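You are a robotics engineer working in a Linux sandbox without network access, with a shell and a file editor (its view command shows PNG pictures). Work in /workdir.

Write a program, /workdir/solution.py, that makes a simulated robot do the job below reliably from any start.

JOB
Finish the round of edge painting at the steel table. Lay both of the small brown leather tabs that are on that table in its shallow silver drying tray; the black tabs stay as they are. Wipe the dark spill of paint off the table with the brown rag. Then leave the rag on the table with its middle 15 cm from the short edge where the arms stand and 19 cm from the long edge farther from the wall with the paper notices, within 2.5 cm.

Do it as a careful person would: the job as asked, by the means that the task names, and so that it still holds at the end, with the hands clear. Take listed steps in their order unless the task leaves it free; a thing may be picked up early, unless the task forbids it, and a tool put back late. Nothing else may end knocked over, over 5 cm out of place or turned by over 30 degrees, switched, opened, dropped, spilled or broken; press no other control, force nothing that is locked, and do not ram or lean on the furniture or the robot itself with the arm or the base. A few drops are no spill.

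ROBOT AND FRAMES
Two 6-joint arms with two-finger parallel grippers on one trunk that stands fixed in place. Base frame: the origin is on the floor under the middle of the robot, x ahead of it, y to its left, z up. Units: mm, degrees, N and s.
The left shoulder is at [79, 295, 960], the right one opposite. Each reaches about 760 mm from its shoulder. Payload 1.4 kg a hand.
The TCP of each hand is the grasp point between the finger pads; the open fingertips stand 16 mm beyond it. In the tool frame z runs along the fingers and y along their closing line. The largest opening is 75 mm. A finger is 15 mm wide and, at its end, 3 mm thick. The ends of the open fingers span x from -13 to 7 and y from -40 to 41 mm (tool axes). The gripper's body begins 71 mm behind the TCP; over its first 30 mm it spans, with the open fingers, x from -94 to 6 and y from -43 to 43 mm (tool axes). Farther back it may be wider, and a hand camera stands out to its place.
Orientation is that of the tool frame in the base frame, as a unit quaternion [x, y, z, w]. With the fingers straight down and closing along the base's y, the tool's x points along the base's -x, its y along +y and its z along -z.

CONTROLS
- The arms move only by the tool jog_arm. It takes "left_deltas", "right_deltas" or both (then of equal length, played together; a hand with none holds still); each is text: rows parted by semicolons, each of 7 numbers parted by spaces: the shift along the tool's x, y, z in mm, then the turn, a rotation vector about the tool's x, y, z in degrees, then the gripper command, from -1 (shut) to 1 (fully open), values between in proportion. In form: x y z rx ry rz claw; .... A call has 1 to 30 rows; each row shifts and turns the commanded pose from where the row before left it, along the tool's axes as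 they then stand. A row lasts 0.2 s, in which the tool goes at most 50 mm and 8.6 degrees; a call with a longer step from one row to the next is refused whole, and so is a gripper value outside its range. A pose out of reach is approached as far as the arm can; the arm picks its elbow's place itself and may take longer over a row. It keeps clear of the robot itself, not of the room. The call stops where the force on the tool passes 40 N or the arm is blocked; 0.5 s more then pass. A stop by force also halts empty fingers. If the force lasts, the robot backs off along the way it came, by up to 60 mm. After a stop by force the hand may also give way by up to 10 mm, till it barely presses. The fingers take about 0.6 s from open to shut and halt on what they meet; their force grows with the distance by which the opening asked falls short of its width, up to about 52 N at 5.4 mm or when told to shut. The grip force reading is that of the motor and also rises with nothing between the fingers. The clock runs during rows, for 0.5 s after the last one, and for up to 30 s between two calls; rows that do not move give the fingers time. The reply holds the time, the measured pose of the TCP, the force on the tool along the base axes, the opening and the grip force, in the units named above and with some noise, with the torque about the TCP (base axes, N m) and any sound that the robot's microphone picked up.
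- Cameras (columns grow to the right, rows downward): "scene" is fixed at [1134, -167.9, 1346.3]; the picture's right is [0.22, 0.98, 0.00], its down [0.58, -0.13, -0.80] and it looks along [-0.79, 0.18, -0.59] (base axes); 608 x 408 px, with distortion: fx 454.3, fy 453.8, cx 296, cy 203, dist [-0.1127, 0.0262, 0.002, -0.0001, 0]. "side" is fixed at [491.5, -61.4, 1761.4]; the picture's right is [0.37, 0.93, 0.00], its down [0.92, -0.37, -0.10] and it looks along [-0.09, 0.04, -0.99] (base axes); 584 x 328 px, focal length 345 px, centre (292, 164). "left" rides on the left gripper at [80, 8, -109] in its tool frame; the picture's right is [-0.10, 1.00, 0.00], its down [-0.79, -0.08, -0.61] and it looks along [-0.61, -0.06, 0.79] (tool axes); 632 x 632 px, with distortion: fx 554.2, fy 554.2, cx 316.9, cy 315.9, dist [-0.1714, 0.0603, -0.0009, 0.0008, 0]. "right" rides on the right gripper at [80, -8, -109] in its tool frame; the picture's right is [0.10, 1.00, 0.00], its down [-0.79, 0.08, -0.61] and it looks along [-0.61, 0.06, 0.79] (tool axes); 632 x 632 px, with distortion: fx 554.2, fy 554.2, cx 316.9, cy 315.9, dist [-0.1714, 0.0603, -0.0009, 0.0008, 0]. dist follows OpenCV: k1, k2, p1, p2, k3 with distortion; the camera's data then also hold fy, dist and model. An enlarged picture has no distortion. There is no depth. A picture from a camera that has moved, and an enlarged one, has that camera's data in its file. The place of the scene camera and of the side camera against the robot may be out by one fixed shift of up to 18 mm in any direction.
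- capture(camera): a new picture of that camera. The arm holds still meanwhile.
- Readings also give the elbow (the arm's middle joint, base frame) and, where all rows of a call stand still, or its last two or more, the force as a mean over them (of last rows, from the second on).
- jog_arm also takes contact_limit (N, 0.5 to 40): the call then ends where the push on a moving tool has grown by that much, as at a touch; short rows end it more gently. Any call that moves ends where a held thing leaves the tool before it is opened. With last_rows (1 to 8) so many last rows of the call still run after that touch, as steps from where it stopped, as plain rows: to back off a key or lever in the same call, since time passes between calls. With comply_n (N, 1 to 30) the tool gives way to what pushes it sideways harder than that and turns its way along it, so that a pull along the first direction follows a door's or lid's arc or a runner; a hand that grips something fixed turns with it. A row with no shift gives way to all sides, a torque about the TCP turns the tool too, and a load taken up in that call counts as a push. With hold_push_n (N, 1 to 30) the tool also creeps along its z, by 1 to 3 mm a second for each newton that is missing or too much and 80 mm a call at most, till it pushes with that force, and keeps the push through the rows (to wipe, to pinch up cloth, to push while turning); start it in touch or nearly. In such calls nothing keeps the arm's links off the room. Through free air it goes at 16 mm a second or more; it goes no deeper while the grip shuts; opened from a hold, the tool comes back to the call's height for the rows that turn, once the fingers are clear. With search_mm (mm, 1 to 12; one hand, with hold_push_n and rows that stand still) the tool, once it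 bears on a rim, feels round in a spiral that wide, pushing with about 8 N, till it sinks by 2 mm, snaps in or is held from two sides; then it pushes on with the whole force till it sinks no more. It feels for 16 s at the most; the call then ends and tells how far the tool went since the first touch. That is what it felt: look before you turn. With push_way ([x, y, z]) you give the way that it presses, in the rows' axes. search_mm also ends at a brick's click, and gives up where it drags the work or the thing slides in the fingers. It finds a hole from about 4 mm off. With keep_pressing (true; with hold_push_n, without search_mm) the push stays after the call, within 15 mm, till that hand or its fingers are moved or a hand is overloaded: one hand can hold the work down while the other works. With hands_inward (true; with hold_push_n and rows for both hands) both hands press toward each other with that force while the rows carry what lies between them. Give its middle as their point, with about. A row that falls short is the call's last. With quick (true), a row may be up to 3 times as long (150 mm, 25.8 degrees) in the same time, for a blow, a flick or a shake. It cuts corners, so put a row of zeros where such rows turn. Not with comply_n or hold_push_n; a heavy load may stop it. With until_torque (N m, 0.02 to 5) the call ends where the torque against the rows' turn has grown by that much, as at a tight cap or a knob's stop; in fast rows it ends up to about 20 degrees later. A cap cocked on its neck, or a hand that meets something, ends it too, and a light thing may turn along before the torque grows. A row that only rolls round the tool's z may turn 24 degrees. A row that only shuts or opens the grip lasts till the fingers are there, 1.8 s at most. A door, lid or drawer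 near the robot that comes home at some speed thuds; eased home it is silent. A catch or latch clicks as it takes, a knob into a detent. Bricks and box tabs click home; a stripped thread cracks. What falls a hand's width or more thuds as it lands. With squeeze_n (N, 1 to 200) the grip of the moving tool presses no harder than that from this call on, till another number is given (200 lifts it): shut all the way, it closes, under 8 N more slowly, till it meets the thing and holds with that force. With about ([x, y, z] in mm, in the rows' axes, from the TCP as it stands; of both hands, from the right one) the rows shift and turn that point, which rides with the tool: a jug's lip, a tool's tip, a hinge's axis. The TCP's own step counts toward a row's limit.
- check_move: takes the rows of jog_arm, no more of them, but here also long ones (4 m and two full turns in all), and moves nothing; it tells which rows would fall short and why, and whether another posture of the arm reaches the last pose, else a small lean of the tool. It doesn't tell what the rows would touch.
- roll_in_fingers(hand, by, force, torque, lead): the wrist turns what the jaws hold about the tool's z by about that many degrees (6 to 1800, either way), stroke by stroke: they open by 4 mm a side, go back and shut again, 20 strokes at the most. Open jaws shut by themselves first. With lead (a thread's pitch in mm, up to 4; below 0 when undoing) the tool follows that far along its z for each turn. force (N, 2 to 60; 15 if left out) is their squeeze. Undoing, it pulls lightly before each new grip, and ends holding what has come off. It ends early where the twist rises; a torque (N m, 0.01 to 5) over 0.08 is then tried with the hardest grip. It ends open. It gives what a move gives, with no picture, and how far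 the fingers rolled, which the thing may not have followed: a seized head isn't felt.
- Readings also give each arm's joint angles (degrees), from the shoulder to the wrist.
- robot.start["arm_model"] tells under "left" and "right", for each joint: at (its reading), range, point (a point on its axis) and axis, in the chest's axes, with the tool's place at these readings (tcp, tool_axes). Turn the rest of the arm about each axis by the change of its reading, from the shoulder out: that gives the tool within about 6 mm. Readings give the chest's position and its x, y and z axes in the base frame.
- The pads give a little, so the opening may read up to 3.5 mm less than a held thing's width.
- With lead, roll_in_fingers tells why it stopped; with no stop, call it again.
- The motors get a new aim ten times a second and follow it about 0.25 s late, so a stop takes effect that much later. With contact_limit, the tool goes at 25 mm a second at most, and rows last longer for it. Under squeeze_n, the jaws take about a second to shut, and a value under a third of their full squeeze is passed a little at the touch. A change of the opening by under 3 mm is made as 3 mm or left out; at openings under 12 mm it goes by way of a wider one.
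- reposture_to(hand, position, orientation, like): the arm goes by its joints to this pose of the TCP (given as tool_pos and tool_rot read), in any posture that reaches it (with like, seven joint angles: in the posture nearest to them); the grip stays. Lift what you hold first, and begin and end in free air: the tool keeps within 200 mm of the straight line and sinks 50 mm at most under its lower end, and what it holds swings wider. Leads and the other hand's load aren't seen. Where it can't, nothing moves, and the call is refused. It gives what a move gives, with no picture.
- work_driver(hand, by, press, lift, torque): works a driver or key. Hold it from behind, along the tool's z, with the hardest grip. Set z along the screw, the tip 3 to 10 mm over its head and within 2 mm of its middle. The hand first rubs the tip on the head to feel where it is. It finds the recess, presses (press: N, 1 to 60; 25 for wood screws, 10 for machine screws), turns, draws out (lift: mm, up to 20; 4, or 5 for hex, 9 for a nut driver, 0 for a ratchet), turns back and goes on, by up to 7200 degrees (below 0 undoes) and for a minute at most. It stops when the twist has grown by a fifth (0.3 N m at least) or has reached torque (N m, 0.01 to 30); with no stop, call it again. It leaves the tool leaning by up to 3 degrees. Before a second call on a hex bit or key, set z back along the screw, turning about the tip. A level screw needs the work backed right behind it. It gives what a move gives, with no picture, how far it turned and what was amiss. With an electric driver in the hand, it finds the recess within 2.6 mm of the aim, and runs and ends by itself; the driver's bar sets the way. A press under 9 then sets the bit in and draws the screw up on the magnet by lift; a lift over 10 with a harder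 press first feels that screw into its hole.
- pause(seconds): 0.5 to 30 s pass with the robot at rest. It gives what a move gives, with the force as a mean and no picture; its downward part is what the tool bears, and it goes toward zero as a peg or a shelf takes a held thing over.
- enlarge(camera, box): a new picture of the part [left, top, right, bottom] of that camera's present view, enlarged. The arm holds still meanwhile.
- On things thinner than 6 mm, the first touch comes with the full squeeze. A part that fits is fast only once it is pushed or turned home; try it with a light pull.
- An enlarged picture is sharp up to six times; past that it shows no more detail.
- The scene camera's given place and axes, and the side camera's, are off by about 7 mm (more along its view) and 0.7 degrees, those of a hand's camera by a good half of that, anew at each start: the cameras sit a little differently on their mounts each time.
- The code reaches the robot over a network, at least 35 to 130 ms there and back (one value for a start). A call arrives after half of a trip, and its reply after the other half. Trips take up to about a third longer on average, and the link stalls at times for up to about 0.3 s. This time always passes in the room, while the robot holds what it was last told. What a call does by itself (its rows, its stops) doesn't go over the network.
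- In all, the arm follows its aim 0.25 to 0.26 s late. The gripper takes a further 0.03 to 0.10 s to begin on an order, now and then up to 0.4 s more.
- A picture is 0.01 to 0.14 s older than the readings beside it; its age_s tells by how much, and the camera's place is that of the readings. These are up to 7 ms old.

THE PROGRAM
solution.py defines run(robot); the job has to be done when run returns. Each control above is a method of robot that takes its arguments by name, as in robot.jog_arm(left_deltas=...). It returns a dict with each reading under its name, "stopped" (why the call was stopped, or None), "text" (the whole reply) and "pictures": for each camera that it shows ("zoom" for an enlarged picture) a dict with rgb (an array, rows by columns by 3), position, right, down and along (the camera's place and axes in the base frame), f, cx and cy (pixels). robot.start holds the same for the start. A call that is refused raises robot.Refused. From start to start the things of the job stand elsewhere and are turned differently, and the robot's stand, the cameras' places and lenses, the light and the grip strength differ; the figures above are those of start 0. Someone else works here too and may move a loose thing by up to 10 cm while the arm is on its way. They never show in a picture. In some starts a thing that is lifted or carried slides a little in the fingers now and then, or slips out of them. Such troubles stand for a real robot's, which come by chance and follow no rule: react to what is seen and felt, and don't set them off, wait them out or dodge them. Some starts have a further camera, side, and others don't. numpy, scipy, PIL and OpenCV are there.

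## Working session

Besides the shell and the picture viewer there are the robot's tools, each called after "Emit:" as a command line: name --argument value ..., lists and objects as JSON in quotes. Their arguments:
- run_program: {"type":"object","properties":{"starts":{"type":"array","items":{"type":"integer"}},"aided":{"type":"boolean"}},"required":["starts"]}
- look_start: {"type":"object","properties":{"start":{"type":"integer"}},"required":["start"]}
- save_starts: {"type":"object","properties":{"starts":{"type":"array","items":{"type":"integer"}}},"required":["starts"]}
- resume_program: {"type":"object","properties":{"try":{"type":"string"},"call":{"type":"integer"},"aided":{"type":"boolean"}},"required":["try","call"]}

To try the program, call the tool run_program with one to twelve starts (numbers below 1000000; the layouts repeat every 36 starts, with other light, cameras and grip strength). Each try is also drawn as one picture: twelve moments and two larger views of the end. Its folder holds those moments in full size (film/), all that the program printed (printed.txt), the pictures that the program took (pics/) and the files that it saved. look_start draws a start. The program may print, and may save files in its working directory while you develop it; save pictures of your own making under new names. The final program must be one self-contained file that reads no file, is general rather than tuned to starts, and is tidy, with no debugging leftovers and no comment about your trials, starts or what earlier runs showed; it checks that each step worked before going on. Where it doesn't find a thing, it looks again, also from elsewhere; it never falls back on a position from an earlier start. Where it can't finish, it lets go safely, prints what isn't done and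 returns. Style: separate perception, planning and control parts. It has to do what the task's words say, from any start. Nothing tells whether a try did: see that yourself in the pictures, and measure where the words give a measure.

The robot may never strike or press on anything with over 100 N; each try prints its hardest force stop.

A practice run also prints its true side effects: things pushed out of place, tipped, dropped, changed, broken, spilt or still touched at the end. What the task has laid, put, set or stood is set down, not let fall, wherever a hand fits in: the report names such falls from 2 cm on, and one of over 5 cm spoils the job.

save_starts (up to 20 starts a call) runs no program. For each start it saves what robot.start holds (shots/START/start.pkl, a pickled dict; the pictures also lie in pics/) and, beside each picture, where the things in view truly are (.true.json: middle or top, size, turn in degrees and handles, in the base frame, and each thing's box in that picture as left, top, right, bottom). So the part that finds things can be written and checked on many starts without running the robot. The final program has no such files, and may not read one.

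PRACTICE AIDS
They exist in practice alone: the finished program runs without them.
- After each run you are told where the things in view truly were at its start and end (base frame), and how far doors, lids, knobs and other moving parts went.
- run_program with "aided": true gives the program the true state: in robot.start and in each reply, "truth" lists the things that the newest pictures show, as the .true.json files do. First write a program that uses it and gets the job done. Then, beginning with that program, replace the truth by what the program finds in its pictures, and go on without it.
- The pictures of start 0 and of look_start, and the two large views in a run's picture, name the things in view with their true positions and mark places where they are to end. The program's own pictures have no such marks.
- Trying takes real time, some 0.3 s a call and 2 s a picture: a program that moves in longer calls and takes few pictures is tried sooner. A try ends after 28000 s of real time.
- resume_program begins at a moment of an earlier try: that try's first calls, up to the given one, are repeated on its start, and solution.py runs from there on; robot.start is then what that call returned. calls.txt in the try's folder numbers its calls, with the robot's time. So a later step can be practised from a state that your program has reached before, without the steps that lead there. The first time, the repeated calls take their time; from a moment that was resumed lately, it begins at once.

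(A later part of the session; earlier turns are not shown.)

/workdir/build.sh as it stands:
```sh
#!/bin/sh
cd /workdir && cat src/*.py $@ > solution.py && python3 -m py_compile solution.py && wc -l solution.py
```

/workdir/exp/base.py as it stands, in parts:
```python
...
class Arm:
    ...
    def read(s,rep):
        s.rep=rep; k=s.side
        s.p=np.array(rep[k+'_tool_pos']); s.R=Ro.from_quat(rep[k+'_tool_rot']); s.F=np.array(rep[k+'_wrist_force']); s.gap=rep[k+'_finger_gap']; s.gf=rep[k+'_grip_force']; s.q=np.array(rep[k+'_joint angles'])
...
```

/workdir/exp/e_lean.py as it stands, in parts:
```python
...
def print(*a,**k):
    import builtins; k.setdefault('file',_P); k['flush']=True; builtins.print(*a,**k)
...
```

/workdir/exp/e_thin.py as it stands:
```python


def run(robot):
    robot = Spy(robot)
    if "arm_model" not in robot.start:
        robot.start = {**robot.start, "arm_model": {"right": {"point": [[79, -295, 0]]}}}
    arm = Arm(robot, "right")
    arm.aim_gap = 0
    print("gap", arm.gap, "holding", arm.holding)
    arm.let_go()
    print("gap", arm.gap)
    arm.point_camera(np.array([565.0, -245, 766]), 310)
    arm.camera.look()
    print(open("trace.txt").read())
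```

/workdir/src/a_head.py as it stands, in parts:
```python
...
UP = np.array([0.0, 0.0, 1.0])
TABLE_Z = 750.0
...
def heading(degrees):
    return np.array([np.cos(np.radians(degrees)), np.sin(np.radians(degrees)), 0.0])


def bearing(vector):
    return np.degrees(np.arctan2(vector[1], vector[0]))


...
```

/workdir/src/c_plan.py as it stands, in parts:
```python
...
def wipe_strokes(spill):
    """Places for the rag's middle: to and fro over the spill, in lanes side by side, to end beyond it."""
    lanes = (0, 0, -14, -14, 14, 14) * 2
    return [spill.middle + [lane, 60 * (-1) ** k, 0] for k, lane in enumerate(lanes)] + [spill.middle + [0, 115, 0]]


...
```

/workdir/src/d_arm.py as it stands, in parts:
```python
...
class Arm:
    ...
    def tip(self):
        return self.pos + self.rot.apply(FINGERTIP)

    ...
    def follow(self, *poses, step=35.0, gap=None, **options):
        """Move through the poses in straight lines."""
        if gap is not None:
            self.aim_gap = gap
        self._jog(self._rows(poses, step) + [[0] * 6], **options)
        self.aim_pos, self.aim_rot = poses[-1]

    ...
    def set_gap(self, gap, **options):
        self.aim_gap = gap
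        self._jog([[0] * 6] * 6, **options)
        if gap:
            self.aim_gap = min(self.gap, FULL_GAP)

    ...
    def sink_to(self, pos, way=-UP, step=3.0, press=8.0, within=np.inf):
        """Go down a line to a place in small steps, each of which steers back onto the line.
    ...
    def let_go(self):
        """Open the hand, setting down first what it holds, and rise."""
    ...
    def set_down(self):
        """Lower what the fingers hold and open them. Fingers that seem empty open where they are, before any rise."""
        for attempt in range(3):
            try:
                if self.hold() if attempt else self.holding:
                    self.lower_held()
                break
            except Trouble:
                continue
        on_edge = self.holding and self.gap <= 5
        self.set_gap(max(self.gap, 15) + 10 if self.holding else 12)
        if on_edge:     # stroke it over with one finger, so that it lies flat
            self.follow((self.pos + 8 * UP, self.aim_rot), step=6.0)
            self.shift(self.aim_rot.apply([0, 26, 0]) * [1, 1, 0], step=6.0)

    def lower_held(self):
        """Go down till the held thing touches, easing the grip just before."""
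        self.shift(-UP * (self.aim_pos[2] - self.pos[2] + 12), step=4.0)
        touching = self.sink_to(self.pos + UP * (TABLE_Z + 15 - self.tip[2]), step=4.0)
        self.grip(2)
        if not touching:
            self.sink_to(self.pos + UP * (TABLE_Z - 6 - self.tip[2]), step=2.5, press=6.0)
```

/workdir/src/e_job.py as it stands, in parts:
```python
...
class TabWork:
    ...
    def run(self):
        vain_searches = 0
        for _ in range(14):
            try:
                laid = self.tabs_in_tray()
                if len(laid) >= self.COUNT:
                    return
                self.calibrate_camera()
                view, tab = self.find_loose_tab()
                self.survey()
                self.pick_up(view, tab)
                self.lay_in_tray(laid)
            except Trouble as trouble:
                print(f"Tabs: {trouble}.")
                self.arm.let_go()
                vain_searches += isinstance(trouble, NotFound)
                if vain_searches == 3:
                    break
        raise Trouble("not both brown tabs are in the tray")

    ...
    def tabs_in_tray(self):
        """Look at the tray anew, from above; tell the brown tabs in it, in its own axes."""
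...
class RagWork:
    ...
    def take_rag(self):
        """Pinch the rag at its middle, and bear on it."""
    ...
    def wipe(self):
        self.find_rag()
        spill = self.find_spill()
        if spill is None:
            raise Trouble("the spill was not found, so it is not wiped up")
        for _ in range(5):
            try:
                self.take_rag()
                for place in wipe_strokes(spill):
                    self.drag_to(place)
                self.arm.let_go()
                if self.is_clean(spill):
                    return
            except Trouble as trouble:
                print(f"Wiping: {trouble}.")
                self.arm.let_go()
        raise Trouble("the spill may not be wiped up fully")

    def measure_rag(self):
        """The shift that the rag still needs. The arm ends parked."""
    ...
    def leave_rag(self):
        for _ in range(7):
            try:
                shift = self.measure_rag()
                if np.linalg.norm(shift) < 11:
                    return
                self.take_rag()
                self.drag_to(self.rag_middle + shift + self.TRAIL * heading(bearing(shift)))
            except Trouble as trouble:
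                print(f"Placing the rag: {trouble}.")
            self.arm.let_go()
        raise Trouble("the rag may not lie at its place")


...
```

Emit:
resume_program --try "runs/037_start397" --call 69

```text
start 397: the program ran to its end; ended at 87 s after 20 calls; force stops 0; side effects: none; picture: runs/042_start397/film.png
truly, at the start (base frame, mm): leather tab middle [373.0, -80.0, 751.0], turned -57.0 degrees; drying tray middle [600.0, -245.0, 758.0], turned 0.0 degrees; leather tab middle [422.0, -15.0, 751.0], turned -90.0 degrees; wiping rag middle [436.0, 143.0, 760.0], its own corners [[357.0, 187.0, 759.0], [362.0, 91.0, 762.0], [510.0, 70.0, 757.0], [502.0, 163.0, 760.0]], 39% lying open; steel table top [930.0, 80.0, 750.0], turned -90.0 degrees; pink paint box flap middle [364.0, -152.0, 807.0], turned to -0.0 degrees (shut 0.0, open 115.0); edge paint box middle [360.0, -194.0, 788.0], turned -95.0 degrees; pink box roller middle [358.0, -224.0, 794.0], turned to 0.0 degrees (shut 0.0, open 360.0); round bamboo stand middle [374.0, -199.0, 759.0], turned -90.0 degrees; leather tab middle [425.0, -118.0, 755.0], turned -63.0 degrees; leather tab middle [419.0, -96.0, 754.0], turned -45.0 degrees; leather tab middle [444.0, -136.0, 755.0], turned -35.0 degrees; leather tab middle [443.0, -99.0, 759.0], turned -43.0 degrees; leather tab middle [439.0, -123.0, 752.0], turned 10.0 degrees; leather tab middle [460.0, -144.0, 761.0], turned 11.0 degrees; leather tab middle [434.0, -106.0, 752.0], turned 20.0 degrees
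truly, at the end (base frame, mm): leather tab middle [373.0, -80.0, 751.0], turned -57.0 degrees; drying tray middle [600.0, -245.0, 758.0], turned 0.0 degrees; leather tab middle [558.0, -241.0, 753.0], turned -172.0 degrees; wiping rag middle [436.0, 143.0, 760.0], its own corners [[357.0, 187.0, 759.0], [362.0, 91.0, 762.0], [510.0, 70.0, 757.0], [502.0, 163.0, 760.0]], 39% lying open; steel table top [930.0, 80.0, 750.0], turned -90.0 degrees; leather tab middle [484.0, -164.0, 753.0], turned -30.0 degrees; pink box roller middle [358.0, -224.0, 794.0], turned to 0.0 degrees (shut 0.0, open 360.0); leather tab middle [473.0, -146.0, 759.0], turned -12.0 degrees; leather tab middle [493.0, -147.0, 754.0], turned -25.0 degrees; leather tab middle [460.0, -144.0, 761.0], turned 11.0 degrees; leather tab middle [470.0, -153.0, 753.0], turned 18.0 degrees; leather tab middle [539.0, -155.0, 751.0], turned -28.0 degrees; leather tab middle [486.0, -147.0, 751.0], turned -16.0 degrees; leather tab middle [522.0, -143.0, 754.0], turned 49.0 degrees; leather tab middle [560.0, -157.0, 754.0], turned 63.0 degrees; edge paint box middle [360.0, -194.0, 788.0], turned -95.0 degrees
truly, parts that move: pink paint box flap turns from 0 (shut) to 115 (open) degrees: -0 at the start, -0 to -0 on the way, -0 at the end; pink box roller turns from 0 (shut) to 360 (open) degrees: 0 at the start, 0 to 0 on the way, 0 at the end
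gap 1.4 holding True
gap 25.0
[  6   71.9] sink_to False right tip [ 561.7 -249.   760.3] lag [ 0.4  2.3 -3.6] gap 1.4 lean 7
[  7   73.7] set_gap None right tip [ 560.  -249.8  757.8] lag [-1.2  1.5 -6.1] gap 1.0 lean 7
[ 10   76.8] sink_to True right tip [ 562.  -250.   757.3] lag [2.4 1.  0.9] gap 1.0 lean 7
[ 11   79.2] set_gap None right tip [ 562.  -249.9  757.8] lag [2.4 1.1 1.4] gap 25.0 lean 7
[ 15   84.5] let_go None right tip [ 547.3 -225.3  823.1] lag [  0.6   0.5 -16. ] gap 25.0 lean 6
[ 19   86.5] travel True right tip [ 503.4 -250.1  905.8] lag [  3.2   1.9 -13.3] gap 74.9 lean 11
```

Emit:
resume_program --try "runs/037_start397" --call 72

```text
start 397: the program ran to its end; ended at 90 s after 20 calls; force stops 0; side effects: none; picture: runs/043_start397/film.png
truly, at the start (base frame, mm): leather tab middle [373.0, -80.0, 751.0], turned -57.0 degrees; drying tray middle [600.0, -245.0, 758.0], turned 0.0 degrees; leather tab middle [422.0, -15.0, 751.0], turned -90.0 degrees; wiping rag middle [436.0, 143.0, 760.0], its own corners [[357.0, 187.0, 759.0], [362.0, 91.0, 762.0], [510.0, 70.0, 757.0], [502.0, 163.0, 760.0]], 39% lying open; steel table top [930.0, 80.0, 750.0], turned -90.0 degrees; pink paint box flap middle [364.0, -152.0, 807.0], turned to -0.0 degrees (shut 0.0, open 115.0); edge paint box middle [360.0, -194.0, 788.0], turned -95.0 degrees; pink box roller middle [358.0, -224.0, 794.0], turned to 0.0 degrees (shut 0.0, open 360.0); round bamboo stand middle [374.0, -199.0, 759.0], turned -90.0 degrees; leather tab middle [425.0, -118.0, 755.0], turned -63.0 degrees; leather tab middle [419.0, -96.0, 754.0], turned -45.0 degrees; leather tab middle [444.0, -136.0, 755.0], turned -35.0 degrees; leather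 tab middle [443.0, -99.0, 759.0], turned -43.0 degrees; leather tab middle [439.0, -123.0, 752.0], turned 10.0 degrees; leather tab middle [460.0, -144.0, 761.0], turned 11.0 degrees; leather tab middle [434.0, -106.0, 752.0], turned 20.0 degrees
truly, at the end (base frame, mm): leather tab middle [373.0, -80.0, 751.0], turned -57.0 degrees; drying tray middle [600.0, -245.0, 758.0], turned 0.0 degrees; leather tab middle [559.0, -250.0, 760.0], turned -172.0 degrees; wiping rag middle [436.0, 143.0, 760.0], its own corners [[357.0, 187.0, 759.0], [362.0, 91.0, 762.0], [510.0, 70.0, 757.0], [502.0, 163.0, 760.0]], 39% lying open; steel table top [930.0, 80.0, 750.0], turned -90.0 degrees; leather tab middle [484.0, -164.0, 753.0], turned -30.0 degrees; pink box roller middle [358.0, -224.0, 794.0], turned to 0.0 degrees (shut 0.0, open 360.0); leather tab middle [473.0, -146.0, 759.0], turned -12.0 degrees; leather tab middle [493.0, -147.0, 754.0], turned -25.0 degrees; leather tab middle [460.0, -144.0, 761.0], turned 11.0 degrees; leather tab middle [470.0, -153.0, 753.0], turned 18.0 degrees; leather tab middle [539.0, -155.0, 751.0], turned -28.0 degrees; leather tab middle [486.0, -147.0, 751.0], turned -16.0 degrees; edge paint box middle [360.0, -194.0, 788.0], turned -95.0 degrees; leather tab middle [522.0, -143.0, 754.0], turned 49.0 degrees; leather tab middle [560.0, -157.0, 754.0], turned 63.0 degrees
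truly, parts that move: pink paint box flap turns from 0 (shut) to 115 (open) degrees: -0 at the start, -0 to -0 on the way, -0 at the end; pink box roller turns from 0 (shut) to 360 (open) degrees: 0 at the start, 0 to 0 on the way, 0 at the end
gap 1.0 holding True
gap 25.0
[  6   75.0] sink_to False right tip [ 561.5 -249.4  762.5] lag [ 1.7  2.6 -0.2] gap 1.0 lean 7
[  7   76.8] set_gap None right tip [ 561.5 -249.4  762.5] lag [ 1.7  2.6 -0.2] gap 1.0 lean 7
[ 10   79.7] sink_to True right tip [ 561.7 -249.5  762. ] lag [2.  2.3 6.8] gap 1.0 lean 7
[ 11   82.3] set_gap None right tip [ 562.6 -248.9  765.2] lag [ 2.9  2.9 10. ] gap 25.0 lean 7
[ 15   88.0] let_go None right tip [ 545.7 -224.6  823.7] lag [ -1.5   0.4 -15.4] gap 25.0 lean 6
[ 19   89.8] travel True right tip [ 502.6 -251.5  908.3] lag [  2.4   0.6 -10.8] gap 74.9 lean 11
```

```bash
cd /workdir && python3 - <<'EOF'
p='src/d_arm.py'; s=open(p).read()
old=s[s.index('        on_edge = self.holding and self.gap <= 5'):s.index('    def lower_held(self):')]
new='''        on_edge = self.holding and self.gap <= 5
        beside = self.pos + UP * max(TABLE_Z + 9 - self.tip[2], 0)
        self.set_gap(max(self.gap, 15) + 10 if self.holding else 12)
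        if on_edge:     # stroke it over with one finger, so that it lies flat
            way = heading(bearing(self.aim_rot.apply([0, 1, 0])))
            self.follow((beside, self.aim_rot), step=6.0)
            self.sink_to(beside + 24 * way, way, step=4.0, press=12.0)

'''
s=s.replace(old,new)
open(p,'w').write(s)
EOF
./build.sh exp/dev.py exp/e_thin.py
```

```text
1334 solution.py
```

Emit:
resume_program --try "runs/037_start397" --call 72

```text
start 397: the program ran to its end; ended at 97 s after 27 calls; force stops 0; side effects: none; picture: runs/044_start397/film.png
truly, at the start (base frame, mm): leather tab middle [373.0, -80.0, 751.0], turned -57.0 degrees; drying tray middle [600.0, -245.0, 758.0], turned 0.0 degrees; leather tab middle [422.0, -15.0, 751.0], turned -90.0 degrees; wiping rag middle [436.0, 143.0, 760.0], its own corners [[357.0, 187.0, 759.0], [362.0, 91.0, 762.0], [510.0, 70.0, 757.0], [502.0, 163.0, 760.0]], 39% lying open; steel table top [930.0, 80.0, 750.0], turned -90.0 degrees; pink paint box flap middle [364.0, -152.0, 807.0], turned to -0.0 degrees (shut 0.0, open 115.0); edge paint box middle [360.0, -194.0, 788.0], turned -95.0 degrees; pink box roller middle [358.0, -224.0, 794.0], turned to 0.0 degrees (shut 0.0, open 360.0); round bamboo stand middle [374.0, -199.0, 759.0], turned -90.0 degrees; leather tab middle [425.0, -118.0, 755.0], turned -63.0 degrees; leather tab middle [419.0, -96.0, 754.0], turned -45.0 degrees; leather tab middle [444.0, -136.0, 755.0], turned -35.0 degrees; leather tab middle [443.0, -99.0, 759.0], turned -43.0 degrees; leather tab middle [439.0, -123.0, 752.0], turned 10.0 degrees; leather tab middle [460.0, -144.0, 761.0], turned 11.0 degrees; leather tab middle [434.0, -106.0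, 752.0], turned 20.0 degrees
truly, at the end (base frame, mm): leather tab middle [373.0, -80.0, 751.0], turned -57.0 degrees; drying tray middle [600.0, -245.0, 758.0], turned 0.0 degrees; leather tab middle [559.0, -237.0, 753.0], turned -175.0 degrees; wiping rag middle [436.0, 143.0, 760.0], its own corners [[357.0, 187.0, 759.0], [362.0, 91.0, 762.0], [510.0, 70.0, 757.0], [502.0, 163.0, 760.0]], 39% lying open; steel table top [930.0, 80.0, 750.0], turned -90.0 degrees; leather tab middle [484.0, -164.0, 753.0], turned -30.0 degrees; pink box roller middle [358.0, -224.0, 794.0], turned to 0.0 degrees (shut 0.0, open 360.0); leather tab middle [473.0, -146.0, 759.0], turned -12.0 degrees; leather tab middle [493.0, -147.0, 754.0], turned -25.0 degrees; leather tab middle [460.0, -144.0, 761.0], turned 11.0 degrees; leather tab middle [470.0, -153.0, 753.0], turned 18.0 degrees; leather tab middle [539.0, -155.0, 751.0], turned -28.0 degrees; leather tab middle [486.0, -147.0, 751.0], turned -16.0 degrees; edge paint box middle [360.0, -194.0, 788.0], turned -95.0 degrees; leather tab middle [522.0, -143.0, 754.0], turned 49.0 degrees; leather tab middle [560.0, -157.0, 754.0], turned 63.0 degrees
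truly, parts that move: pink paint box flap turns from 0 (shut) to 115 (open) degrees: -0 at the start, -0 to -0 on the way, -0 at the end; pink box roller turns from 0 (shut) to 360 (open) degrees: 0 at the start, 0 to 0 on the way, 0 at the end
gap 1.0 holding True
gap 25.0
[  6   74.8] sink_to False right tip [ 561.7 -249.6  761.9] lag [ 1.2  2.1 -1.8] gap 1.0 lean 7
[  7   76.6] set_gap None right tip [ 561.6 -249.5  761.8] lag [ 1.1  2.2 -1.9] gap 1.0 lean 7
[ 11   80.5] sink_to True right tip [ 563.2 -249.6  758.7] lag [5.3 2.5 4.9] gap 1.0 lean 8
[ 12   82.9] set_gap None right tip [ 563.1 -249.1  759.5] lag [5.2 3.  5.7] gap 25.0 lean 8
[ 20   92.4] sink_to False right tip [ 561.3 -225.1  761.6] lag [ 0.8 -0.6 -2.9] gap 25.0 lean 7
[ 22   94.9] let_go None right tip [ 545.4 -227.1  821.9] lag [ -2.4  -0.6 -17.2] gap 25.0 lean 6
[ 26   96.7] travel True right tip [ 503.4 -252.2  908.5] lag [  3.1  -0.1 -10.6] gap 74.9 lean 11
```

Emit:
resume_program --try "runs/037_start397" --call 69

```text
start 397: the program ran to its end; ended at 93 s after 26 calls; force stops 0; side effects: none; picture: runs/045_start397/film.png
truly, at the start (base frame, mm): leather tab middle [373.0, -80.0, 751.0], turned -57.0 degrees; drying tray middle [600.0, -245.0, 758.0], turned 0.0 degrees; leather tab middle [422.0, -15.0, 751.0], turned -90.0 degrees; wiping rag middle [436.0, 143.0, 760.0], its own corners [[357.0, 187.0, 759.0], [362.0, 91.0, 762.0], [510.0, 70.0, 757.0], [502.0, 163.0, 760.0]], 39% lying open; steel table top [930.0, 80.0, 750.0], turned -90.0 degrees; pink paint box flap middle [364.0, -152.0, 807.0], turned to -0.0 degrees (shut 0.0, open 115.0); edge paint box middle [360.0, -194.0, 788.0], turned -95.0 degrees; pink box roller middle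 [358.0, -224.0, 794.0], turned to 0.0 degrees (shut 0.0, open 360.0); round bamboo stand middle [374.0, -199.0, 759.0], turned -90.0 degrees; leather tab middle [425.0, -118.0, 755.0], turned -63.0 degrees; leather tab middle [419.0, -96.0, 754.0], turned -45.0 degrees; leather tab middle [444.0, -136.0, 755.0], turned -35.0 degrees; leather tab middle [443.0, -99.0, 759.0], turned -43.0 degrees; leather tab middle [439.0, -123.0, 752.0], turned 10.0 degrees; leather tab middle [460.0, -144.0, 761.0], turned 11.0 degrees; leather tab middle [434.0, -106.0, 752.0], turned 20.0 degrees
truly, at the end (base frame, mm): leather tab middle [373.0, -80.0, 751.0], turned -57.0 degrees; drying tray middle [600.0, -245.0, 758.0], turned 0.0 degrees; leather tab middle [558.0, -240.0, 753.0], turned -173.0 degrees; wiping rag middle [436.0, 143.0, 760.0], its own corners [[357.0, 187.0, 759.0], [362.0, 91.0, 762.0], [510.0, 70.0, 757.0], [502.0, 163.0, 760.0]], 39% lying open; steel table top [930.0, 80.0, 750.0], turned -90.0 degrees; leather tab middle [484.0, -164.0, 753.0], turned -30.0 degrees; pink box roller middle [358.0, -224.0, 794.0], turned to 0.0 degrees (shut 0.0, open 360.0); leather tab middle [473.0, -146.0, 759.0], turned -12.0 degrees; leather tab middle [460.0, -144.0, 761.0], turned 11.0 degrees; leather tab middle [493.0, -147.0, 754.0], turned -25.0 degrees; leather tab middle [470.0, -153.0, 753.0], turned 18.0 degrees; edge paint box middle [360.0, -194.0, 788.0], turned -95.0 degrees; leather tab middle [486.0, -147.0, 751.0], turned -16.0 degrees; pink paint box flap middle [364.0, -152.0, 807.0], turned to -0.0 degrees (shut 0.0, open 115.0); leather tab middle [539.0, -155.0, 751.0], turned -28.0 degrees; leather tab middle [522.0, -143.0, 754.0],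 turned 49.0 degrees
truly, parts that move: pink paint box flap turns from 0 (shut) to 115 (open) degrees: -0 at the start, -0 to -0 on the way, -0 at the end; pink box roller turns from 0 (shut) to 360 (open) degrees: 0 at the start, 0 to 0 on the way, 0 at the end
gap 1.4 holding True
gap 25.0
[  6   71.7] sink_to False right tip [ 563.2 -249.3  762.9] lag [ 1.2  2.2 -2. ] gap 1.4 lean 7
[  7   73.5] set_gap None right tip [ 562.7 -248.9  762.6] lag [ 0.8  2.5 -2.3] gap 1.0 lean 7
[ 11   77.4] sink_to True right tip [ 562.2 -249.1  759. ] lag [-0.9  1.3  4.1] gap 1.0 lean 7
[ 12   79.8] set_gap None right tip [ 561.8 -248.5  759.7] lag [-1.3  1.9  4.8] gap 25.0 lean 7
[ 19   88.1] sink_to False right tip [ 560.7 -225.   762.6] lag [ 1.5  0.2 -1.6] gap 25.0 lean 7
[ 21   90.7] let_go None right tip [ 545.1 -226.5  823.1] lag [ -1.5   0.7 -16. ] gap 25.0 lean 6
[ 25   92.5] travel True right tip [ 499.9 -248.9  908. ] lag [ -0.4   3.1 -11.1] gap 74.9 lean 11
```

```bash
cd /workdir && for r in 036_start31 031_start19 031_start21; do echo $r; grep -n -E "carry_over.* gap 1\.[0-9]" runs/$r/trace.txt | cut -c1-140; grep -E "carry_over.* gap 1\.[0-9]" runs/$r/trace.txt | sed -E 's/^\[ *([0-9]+).*/\1/' | while read n; do sed -n "$((n-1)),$((n+2))p" runs/$r/calls.txt; done; done
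```

```text
036_start31
31:[ 73   64.6] carry_over tip [ 556.9 -243.3  791.9] lag [ 1.9 -0.4  3.8] gap 1.8 lean 12
72 60.2 s check_move
73 64.6 s jog_arm
74 64.6 s capture
75 65.1 s capture
031_start19
64:[184  149.2] carry_over tip [ 687.9 -250.4  794.2] lag [0.7 1.3 6.1] gap 1.7 lean 37
183 144.8 s check_move
184 149.2 s jog_arm
185 149.3 s capture
186 150.1 s capture
031_start21
68:[187  162.3] carry_over tip [ 634.  -289.6  799. ] lag [ 5.3  2.6 10.9] gap 1.8 lean 25
186 157.5 s check_move
187 162.3 s jog_arm
188 162.4 s capture
189 164.9 s jog_arm
```

Emit:
resume_program --try "runs/036_start31" --call 73

```text
start 31: the program ran to its end; ended at 98 s after 31 calls; force stops 0; side effects: none; picture: runs/046_start31/film.png
truly, at the start (base frame, mm): leather tab middle [392.0, -85.0, 751.0], turned -90.0 degrees; drying tray middle [600.0, -245.0, 758.0], turned 0.0 degrees; leather tab middle [422.0, -15.0, 751.0], turned -90.0 degrees; wiping rag middle [436.0, 143.0, 760.0], its own corners [[357.0, 187.0, 759.0], [362.0, 91.0, 762.0], [510.0, 70.0, 757.0], [502.0, 163.0, 760.0]], 39% lying open; steel table top [930.0, 80.0, 750.0], turned -90.0 degrees; pink paint box flap middle [364.0, -152.0, 807.0], turned to -0.0 degrees (shut 0.0, open 115.0); edge paint box middle [360.0, -194.0, 788.0], turned -95.0 degrees; pink box roller middle [358.0, -224.0, 794.0], turned to 0.0 degrees (shut 0.0, open 360.0); leather tab middle [340.0, -68.0, 751.0], turned -58.0 degrees; round bamboo stand middle [374.0, -199.0, 759.0], turned -90.0 degrees; leather tab middle [419.0, -96.0, 754.0], turned -45.0 degrees; leather tab middle [425.0, -118.0, 755.0], turned -63.0 degrees; leather tab middle [432.0, -76.0, 759.0], turned 2.0 degrees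; leather tab middle [423.0, -82.0, 753.0], turned -13.0 degrees; leather tab middle [324.0, 7.0, 751.0], turned -88.0 degrees; leather tab middle [429.0, -78.0, 755.0], turned -7.0 degrees
truly, at the end (base frame, mm): leather tab middle [392.0, -85.0, 751.0], turned -90.0 degrees; drying tray middle [600.0, -237.0, 758.0], turned 0.0 degrees; leather tab middle [553.0, -243.0, 753.0], turned -175.0 degrees; wiping rag middle [436.0, 143.0, 760.0], its own corners [[357.0, 187.0, 759.0], [362.0, 91.0, 762.0], [510.0, 70.0, 757.0], [502.0, 163.0, 760.0]], 39% lying open; steel table top [930.0, 80.0, 750.0], turned -90.0 degrees; leather tab middle [484.0, -164.0, 753.0], turned -30.0 degrees; pink box roller middle [358.0, -224.0, 794.0], turned to 0.0 degrees (shut 0.0, open 360.0); leather tab middle [473.0, -146.0, 759.0], turned -12.0 degrees; leather tab middle [494.0, -147.0, 754.0], turned -25.0 degrees; leather tab middle [460.0, -144.0, 761.0], turned 11.0 degrees; leather tab middle [470.0, -153.0, 753.0], turned 18.0 degrees; leather tab middle [539.0, -155.0, 751.0], turned -28.0 degrees; leather tab middle [486.0, -147.0, 751.0], turned -16.0 degrees; edge paint box middle [360.0, -194.0, 788.0], turned -95.0 degrees; leather tab middle [522.0, -143.0, 754.0], turned 49.0 degrees; pink paint box flap middle [364.0, -152.0, 807.0], turned to -0.0 degrees (shut 0.0, open 115.0)
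truly, parts that move: pink paint box flap turns from 0 (shut) to 115 (open) degrees: -0 at the start, -0 to -0 on the way, -0 at the end; pink box roller turns from 0 (shut) to 360 (open) degrees: 0 at the start, 0 to 0 on the way, 0 at the end
gap 1.8 holding True
gap 24.8
[  5   70.8] sink_to False right tip [ 556.8 -244.1  765.4] lag [-0.7  0.2  1.5] gap 1.8 lean 8
[  6   72.5] set_gap None right tip [ 556.8 -244.   765.4] lag [-0.7  0.2  1.5] gap 1.8 lean 8
[ 15   81.8] sink_to True right tip [ 557.3 -243.8  750.2] lag [-0.   0.9  8.8] gap 1.8 lean 9
[ 16   83.8] set_gap None right tip [ 559.  -244.7  750.7] lag [ 1.6 -0.   9.3] gap 24.8 lean 9
[ 24   93.3] sink_to False right tip [ 553.9 -219.4  759.8] lag [-2.2 -1.5 -3.3] gap 24.8 lean 8
[ 26   95.9] let_go None right tip [ 540.1 -221.1  827.2] lag [ -3.3  -1.1 -11.9] gap 24.8 lean 7
[ 30   97.6] travel True right tip [ 502.3 -251.5  908.7] lag [  2.1   0.5 -10.4] gap 75.0 lean 11
```

Emit:
resume_program --try "runs/031_start19" --call 184

```text
start 19: the program ran to its end; ended at 180 s after 26 calls; force stops 0; side effects: none; picture: runs/047_start19/film.png
truly, at the start (base frame, mm): leather tab middle [442.0, -85.0, 751.0], turned -90.0 degrees; drying tray middle [650.0, -245.0, 758.0], turned 0.0 degrees; leather tab middle [472.0, -15.0, 751.0], turned -90.0 degrees; wiping rag middle [486.0, 143.0, 760.0], its own corners [[407.0, 187.0, 759.0], [412.0, 91.0, 762.0], [560.0, 70.0, 757.0], [552.0, 163.0, 760.0]], 39% lying open; steel table top [980.0, 80.0, 750.0], turned -90.0 degrees; pink paint box flap middle [414.0, -152.0, 807.0], turned to -0.0 degrees (shut 0.0, open 115.0); leather tab middle [390.0, -68.0, 751.0], turned -58.0 degrees; edge paint box middle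 [410.0, -194.0, 788.0], turned -95.0 degrees; leather tab middle [374.0, 7.0, 751.0], turned -88.0 degrees; pink box roller middle [408.0, -224.0, 794.0], turned to 0.0 degrees (shut 0.0, open 360.0); leather tab middle [396.0, 14.0, 751.0], turned -66.0 degrees; leather tab middle [420.0, 3.0, 751.0], turned -68.0 degrees; leather tab middle [469.0, -96.0, 754.0], turned -45.0 degrees; round bamboo stand middle [424.0, -198.0, 759.0], turned -90.0 degrees; leather tab middle [473.0, -82.0, 753.0], turned -13.0 degrees; leather tab middle [482.0, -75.0, 759.0], turned 2.0 degrees
truly, at the end (base frame, mm): leather tab middle [619.0, -241.0, 753.0], turned -88.0 degrees; drying tray middle [650.0, -240.0, 758.0], turned 1.0 degrees; leather tab middle [700.0, -239.0, 753.0], turned 168.0 degrees; wiping rag middle [486.0, 143.0, 760.0], its own corners [[407.0, 187.0, 759.0], [412.0, 91.0, 762.0], [560.0, 70.0, 757.0], [552.0, 163.0, 760.0]], 39% lying open; steel table top [980.0, 80.0, 750.0], turned -90.0 degrees; pink box roller middle [408.0, -224.0, 794.0], turned to 0.0 degrees (shut 0.0, open 360.0); edge paint box middle [410.0, -194.0, 788.0], turned -95.0 degrees; pink paint box flap middle [414.0, -152.0, 807.0], turned to -0.0 degrees (shut 0.0, open 115.0); round bamboo stand middle [424.0, -198.0, 759.0], turned -90.0 degrees; leather tab middle [534.0, -164.0, 753.0], turned -30.0 degrees; leather tab middle [510.0, -144.0, 761.0], turned 11.0 degrees; leather tab middle [523.0, -146.0, 759.0], turned -12.0 degrees; leather tab middle [520.0, -153.0, 753.0], turned 18.0 degrees; leather tab middle [494.0, -136.0, 755.0], turned -35.0 degrees; leather tab middle [544.0, -147.0, 754.0], turned -25.0 degrees; leather tab middle [518.0, -135.0, 757.0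], turned -88.0 degrees
truly, parts that move: pink paint box flap turns from 0 (shut) to 115 (open) degrees: -0 at the start, -0 to -0 on the way, -0 at the end; pink box roller turns from 0 (shut) to 360 (open) degrees: 0 at the start, 0 to 0 on the way, 0 at the end
gap 1.7 holding True
gap 24.9
[  8  159.3] sink_to True right tip [ 693.7 -250.2  768.3] lag [ 5.6 -0.2 12.7] gap 1.7 lean 42
[  9  161.1] set_gap None right tip [ 696.2 -249.8  768.3] lag [ 8.   0.1 12.6] gap 1.7 lean 42
[ 10  163.6] set_gap None right tip [ 696.6 -249.2  770.3] lag [ 8.4  0.7 14.5] gap 24.9 lean 42
[ 19  174.7] sink_to True right tip [ 696.3 -230.1  769.5] lag [ 12.7 -11.1   7.2] gap 24.5 lean 43
[ 21  177.3] let_go None right tip [ 672.2 -225.2  832. ] lag [  1.8  -4.8 -10.7] gap 24.9 lean 40
[ 25  179.9] travel True right tip [ 499.4 -254.2  908.1] lag [ -0.6  -2.1 -10.9] gap 75.0 lean 10
```

Emit:
resume_program --try "runs/031_start21" --call 187

```text
start 21: the program ran to its end; ended at 195 s after 29 calls; force stops 0; side effects: none; picture: runs/048_start21/film.png
truly, at the start (base frame, mm): leather tab middle [392.0, -135.0, 751.0], turned -90.0 degrees; drying tray middle [600.0, -295.0, 758.0], turned 0.0 degrees; leather tab middle [422.0, -65.0, 751.0], turned -90.0 degrees; wiping rag middle [436.0, 93.0, 760.0], its own corners [[357.0, 137.0, 759.0], [362.0, 41.0, 762.0], [510.0, 20.0, 757.0], [502.0, 113.0, 760.0]], 39% lying open; steel table top [930.0, 30.0, 750.0], turned -90.0 degrees; pink paint box flap middle [364.0, -202.0, 807.0], turned to -0.0 degrees (shut 0.0, open 115.0); leather tab middle [340.0, -118.0, 751.0], turned -58.0 degrees; edge paint box middle [360.0, -244.0, 788.0], turned -95.0 degrees; pink box roller middle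 [358.0, -274.0, 794.0], turned to 0.0 degrees (shut 0.0, open 360.0); leather tab middle [324.0, -43.0, 751.0], turned -88.0 degrees; leather tab middle [346.0, -36.0, 751.0], turned -66.0 degrees; leather tab middle [370.0, -47.0, 751.0], turned -68.0 degrees; leather tab middle [419.0, -146.0, 754.0], turned -45.0 degrees; leather tab middle [432.0, -126.0, 759.0], turned 2.0 degrees; leather tab middle [429.0, -128.0, 755.0], turned -7.0 degrees; leather tab middle [423.0, -132.0, 753.0], turned -13.0 degrees
truly, at the end (base frame, mm): leather tab middle [629.0, -276.0, 753.0], turned -171.0 degrees; drying tray middle [601.0, -287.0, 758.0], turned -1.0 degrees; leather tab middle [561.0, -285.0, 753.0], turned 179.0 degrees; wiping rag middle [436.0, 93.0, 760.0], its own corners [[357.0, 137.0, 759.0], [362.0, 41.0, 762.0], [510.0, 20.0, 757.0], [502.0, 113.0, 760.0]], 39% lying open; steel table top [930.0, 30.0, 750.0], turned -90.0 degrees; leather tab middle [484.0, -214.0, 753.0], turned -29.0 degrees; leather tab middle [473.0, -196.0, 759.0], turned -12.0 degrees; leather tab middle [460.0, -194.0, 761.0], turned 11.0 degrees; leather tab middle [494.0, -197.0, 754.0], turned -25.0 degrees; leather tab middle [470.0, -203.0, 753.0], turned 18.0 degrees; leather tab middle [522.0, -193.0, 754.0], turned 50.0 degrees; leather tab middle [486.0, -197.0, 751.0], turned -16.0 degrees; leather tab middle [468.0, -185.0, 757.0], turned -88.0 degrees; leather tab middle [475.0, -186.0, 755.0], turned -127.0 degrees; leather tab middle [539.0, -205.0, 751.0], turned -28.0 degrees; leather tab middle [479.0, -170.0, 761.0], turned -37.0 degrees
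truly, parts that move: pink paint box flap turns from 0 (shut) to 115 (open) degrees: -0 at the start, -0 to -0 on the way, -0 at the end; pink box roller turns from 0 (shut) to 360 (open) degrees: 0 at the start, 0 to 0 on the way, 0 at the end
gap 1.8 holding True
gap 24.8
[  6  169.8] sink_to False right tip [ 628.3 -289.7  765.1] lag [-4.4 -1.2 -2.3] gap 1.8 lean 22
[  7  171.6] set_gap None right tip [ 626.8 -288.8  760.4] lag [-5.8 -0.4 -7. ] gap 1.8 lean 21
[ 13  178.2] sink_to True right tip [ 627.9 -289.1  751.9] lag [-3.5 -0.8 -0.5] gap 1.8 lean 22
[ 14  180.2] set_gap None right tip [ 630.1 -289.9  751.3] lag [-1.5 -1.5 -1.2] gap 24.8 lean 22
[ 22  190.2] sink_to False right tip [ 628.1 -263.4  759.2] lag [-4.7 -1.5 -5. ] gap 24.8 lean 21
[ 24  192.9] let_go None right tip [ 614.1 -263.9  819.4] lag [ -5.9  -1.1 -20.6] gap 24.8 lean 20
[ 28  195.2] travel True right tip [ 500.9 -254.6  906.9] lag [  0.8  -2.5 -12.2] gap 74.8 lean 10
```

```bash
cd /workdir && python3 - <<'EOF'
p='src/e_job.py'; s=open(p).read()
def rep(old,new):
    global s
    assert s.count(old)==1, old
    s=s.replace(old,new)
rep('''            try:
                laid = self.tabs_in_tray()
''','''            try:
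                self.arm.let_go()
                laid = self.tabs_in_tray()
''')
rep('''                print(f"Tabs: {trouble}.")
                self.arm.let_go()
''','''                print(f"Tabs: {trouble}.")
''')
rep('''            try:
                self.take_rag()
                for place in wipe_strokes(spill):
''','''            try:
                self.arm.let_go()
                self.take_rag()
                for place in wipe_strokes(spill):
''')
rep('''                print(f"Wiping: {trouble}.")
                self.arm.let_go()
''','''                print(f"Wiping: {trouble}.")
''')
rep('''            try:
                shift = self.measure_rag()
''','''            try:
                self.arm.let_go()
                shift = self.measure_rag()
''')
rep('''                print(f"Placing the rag: {trouble}.")
            self.arm.let_go()
''','''                print(f"Placing the rag: {trouble}.")
''')
open(p,'w').write(s)
EOF
./build.sh exp/dev.py
```

```text
1320 solution.py
```

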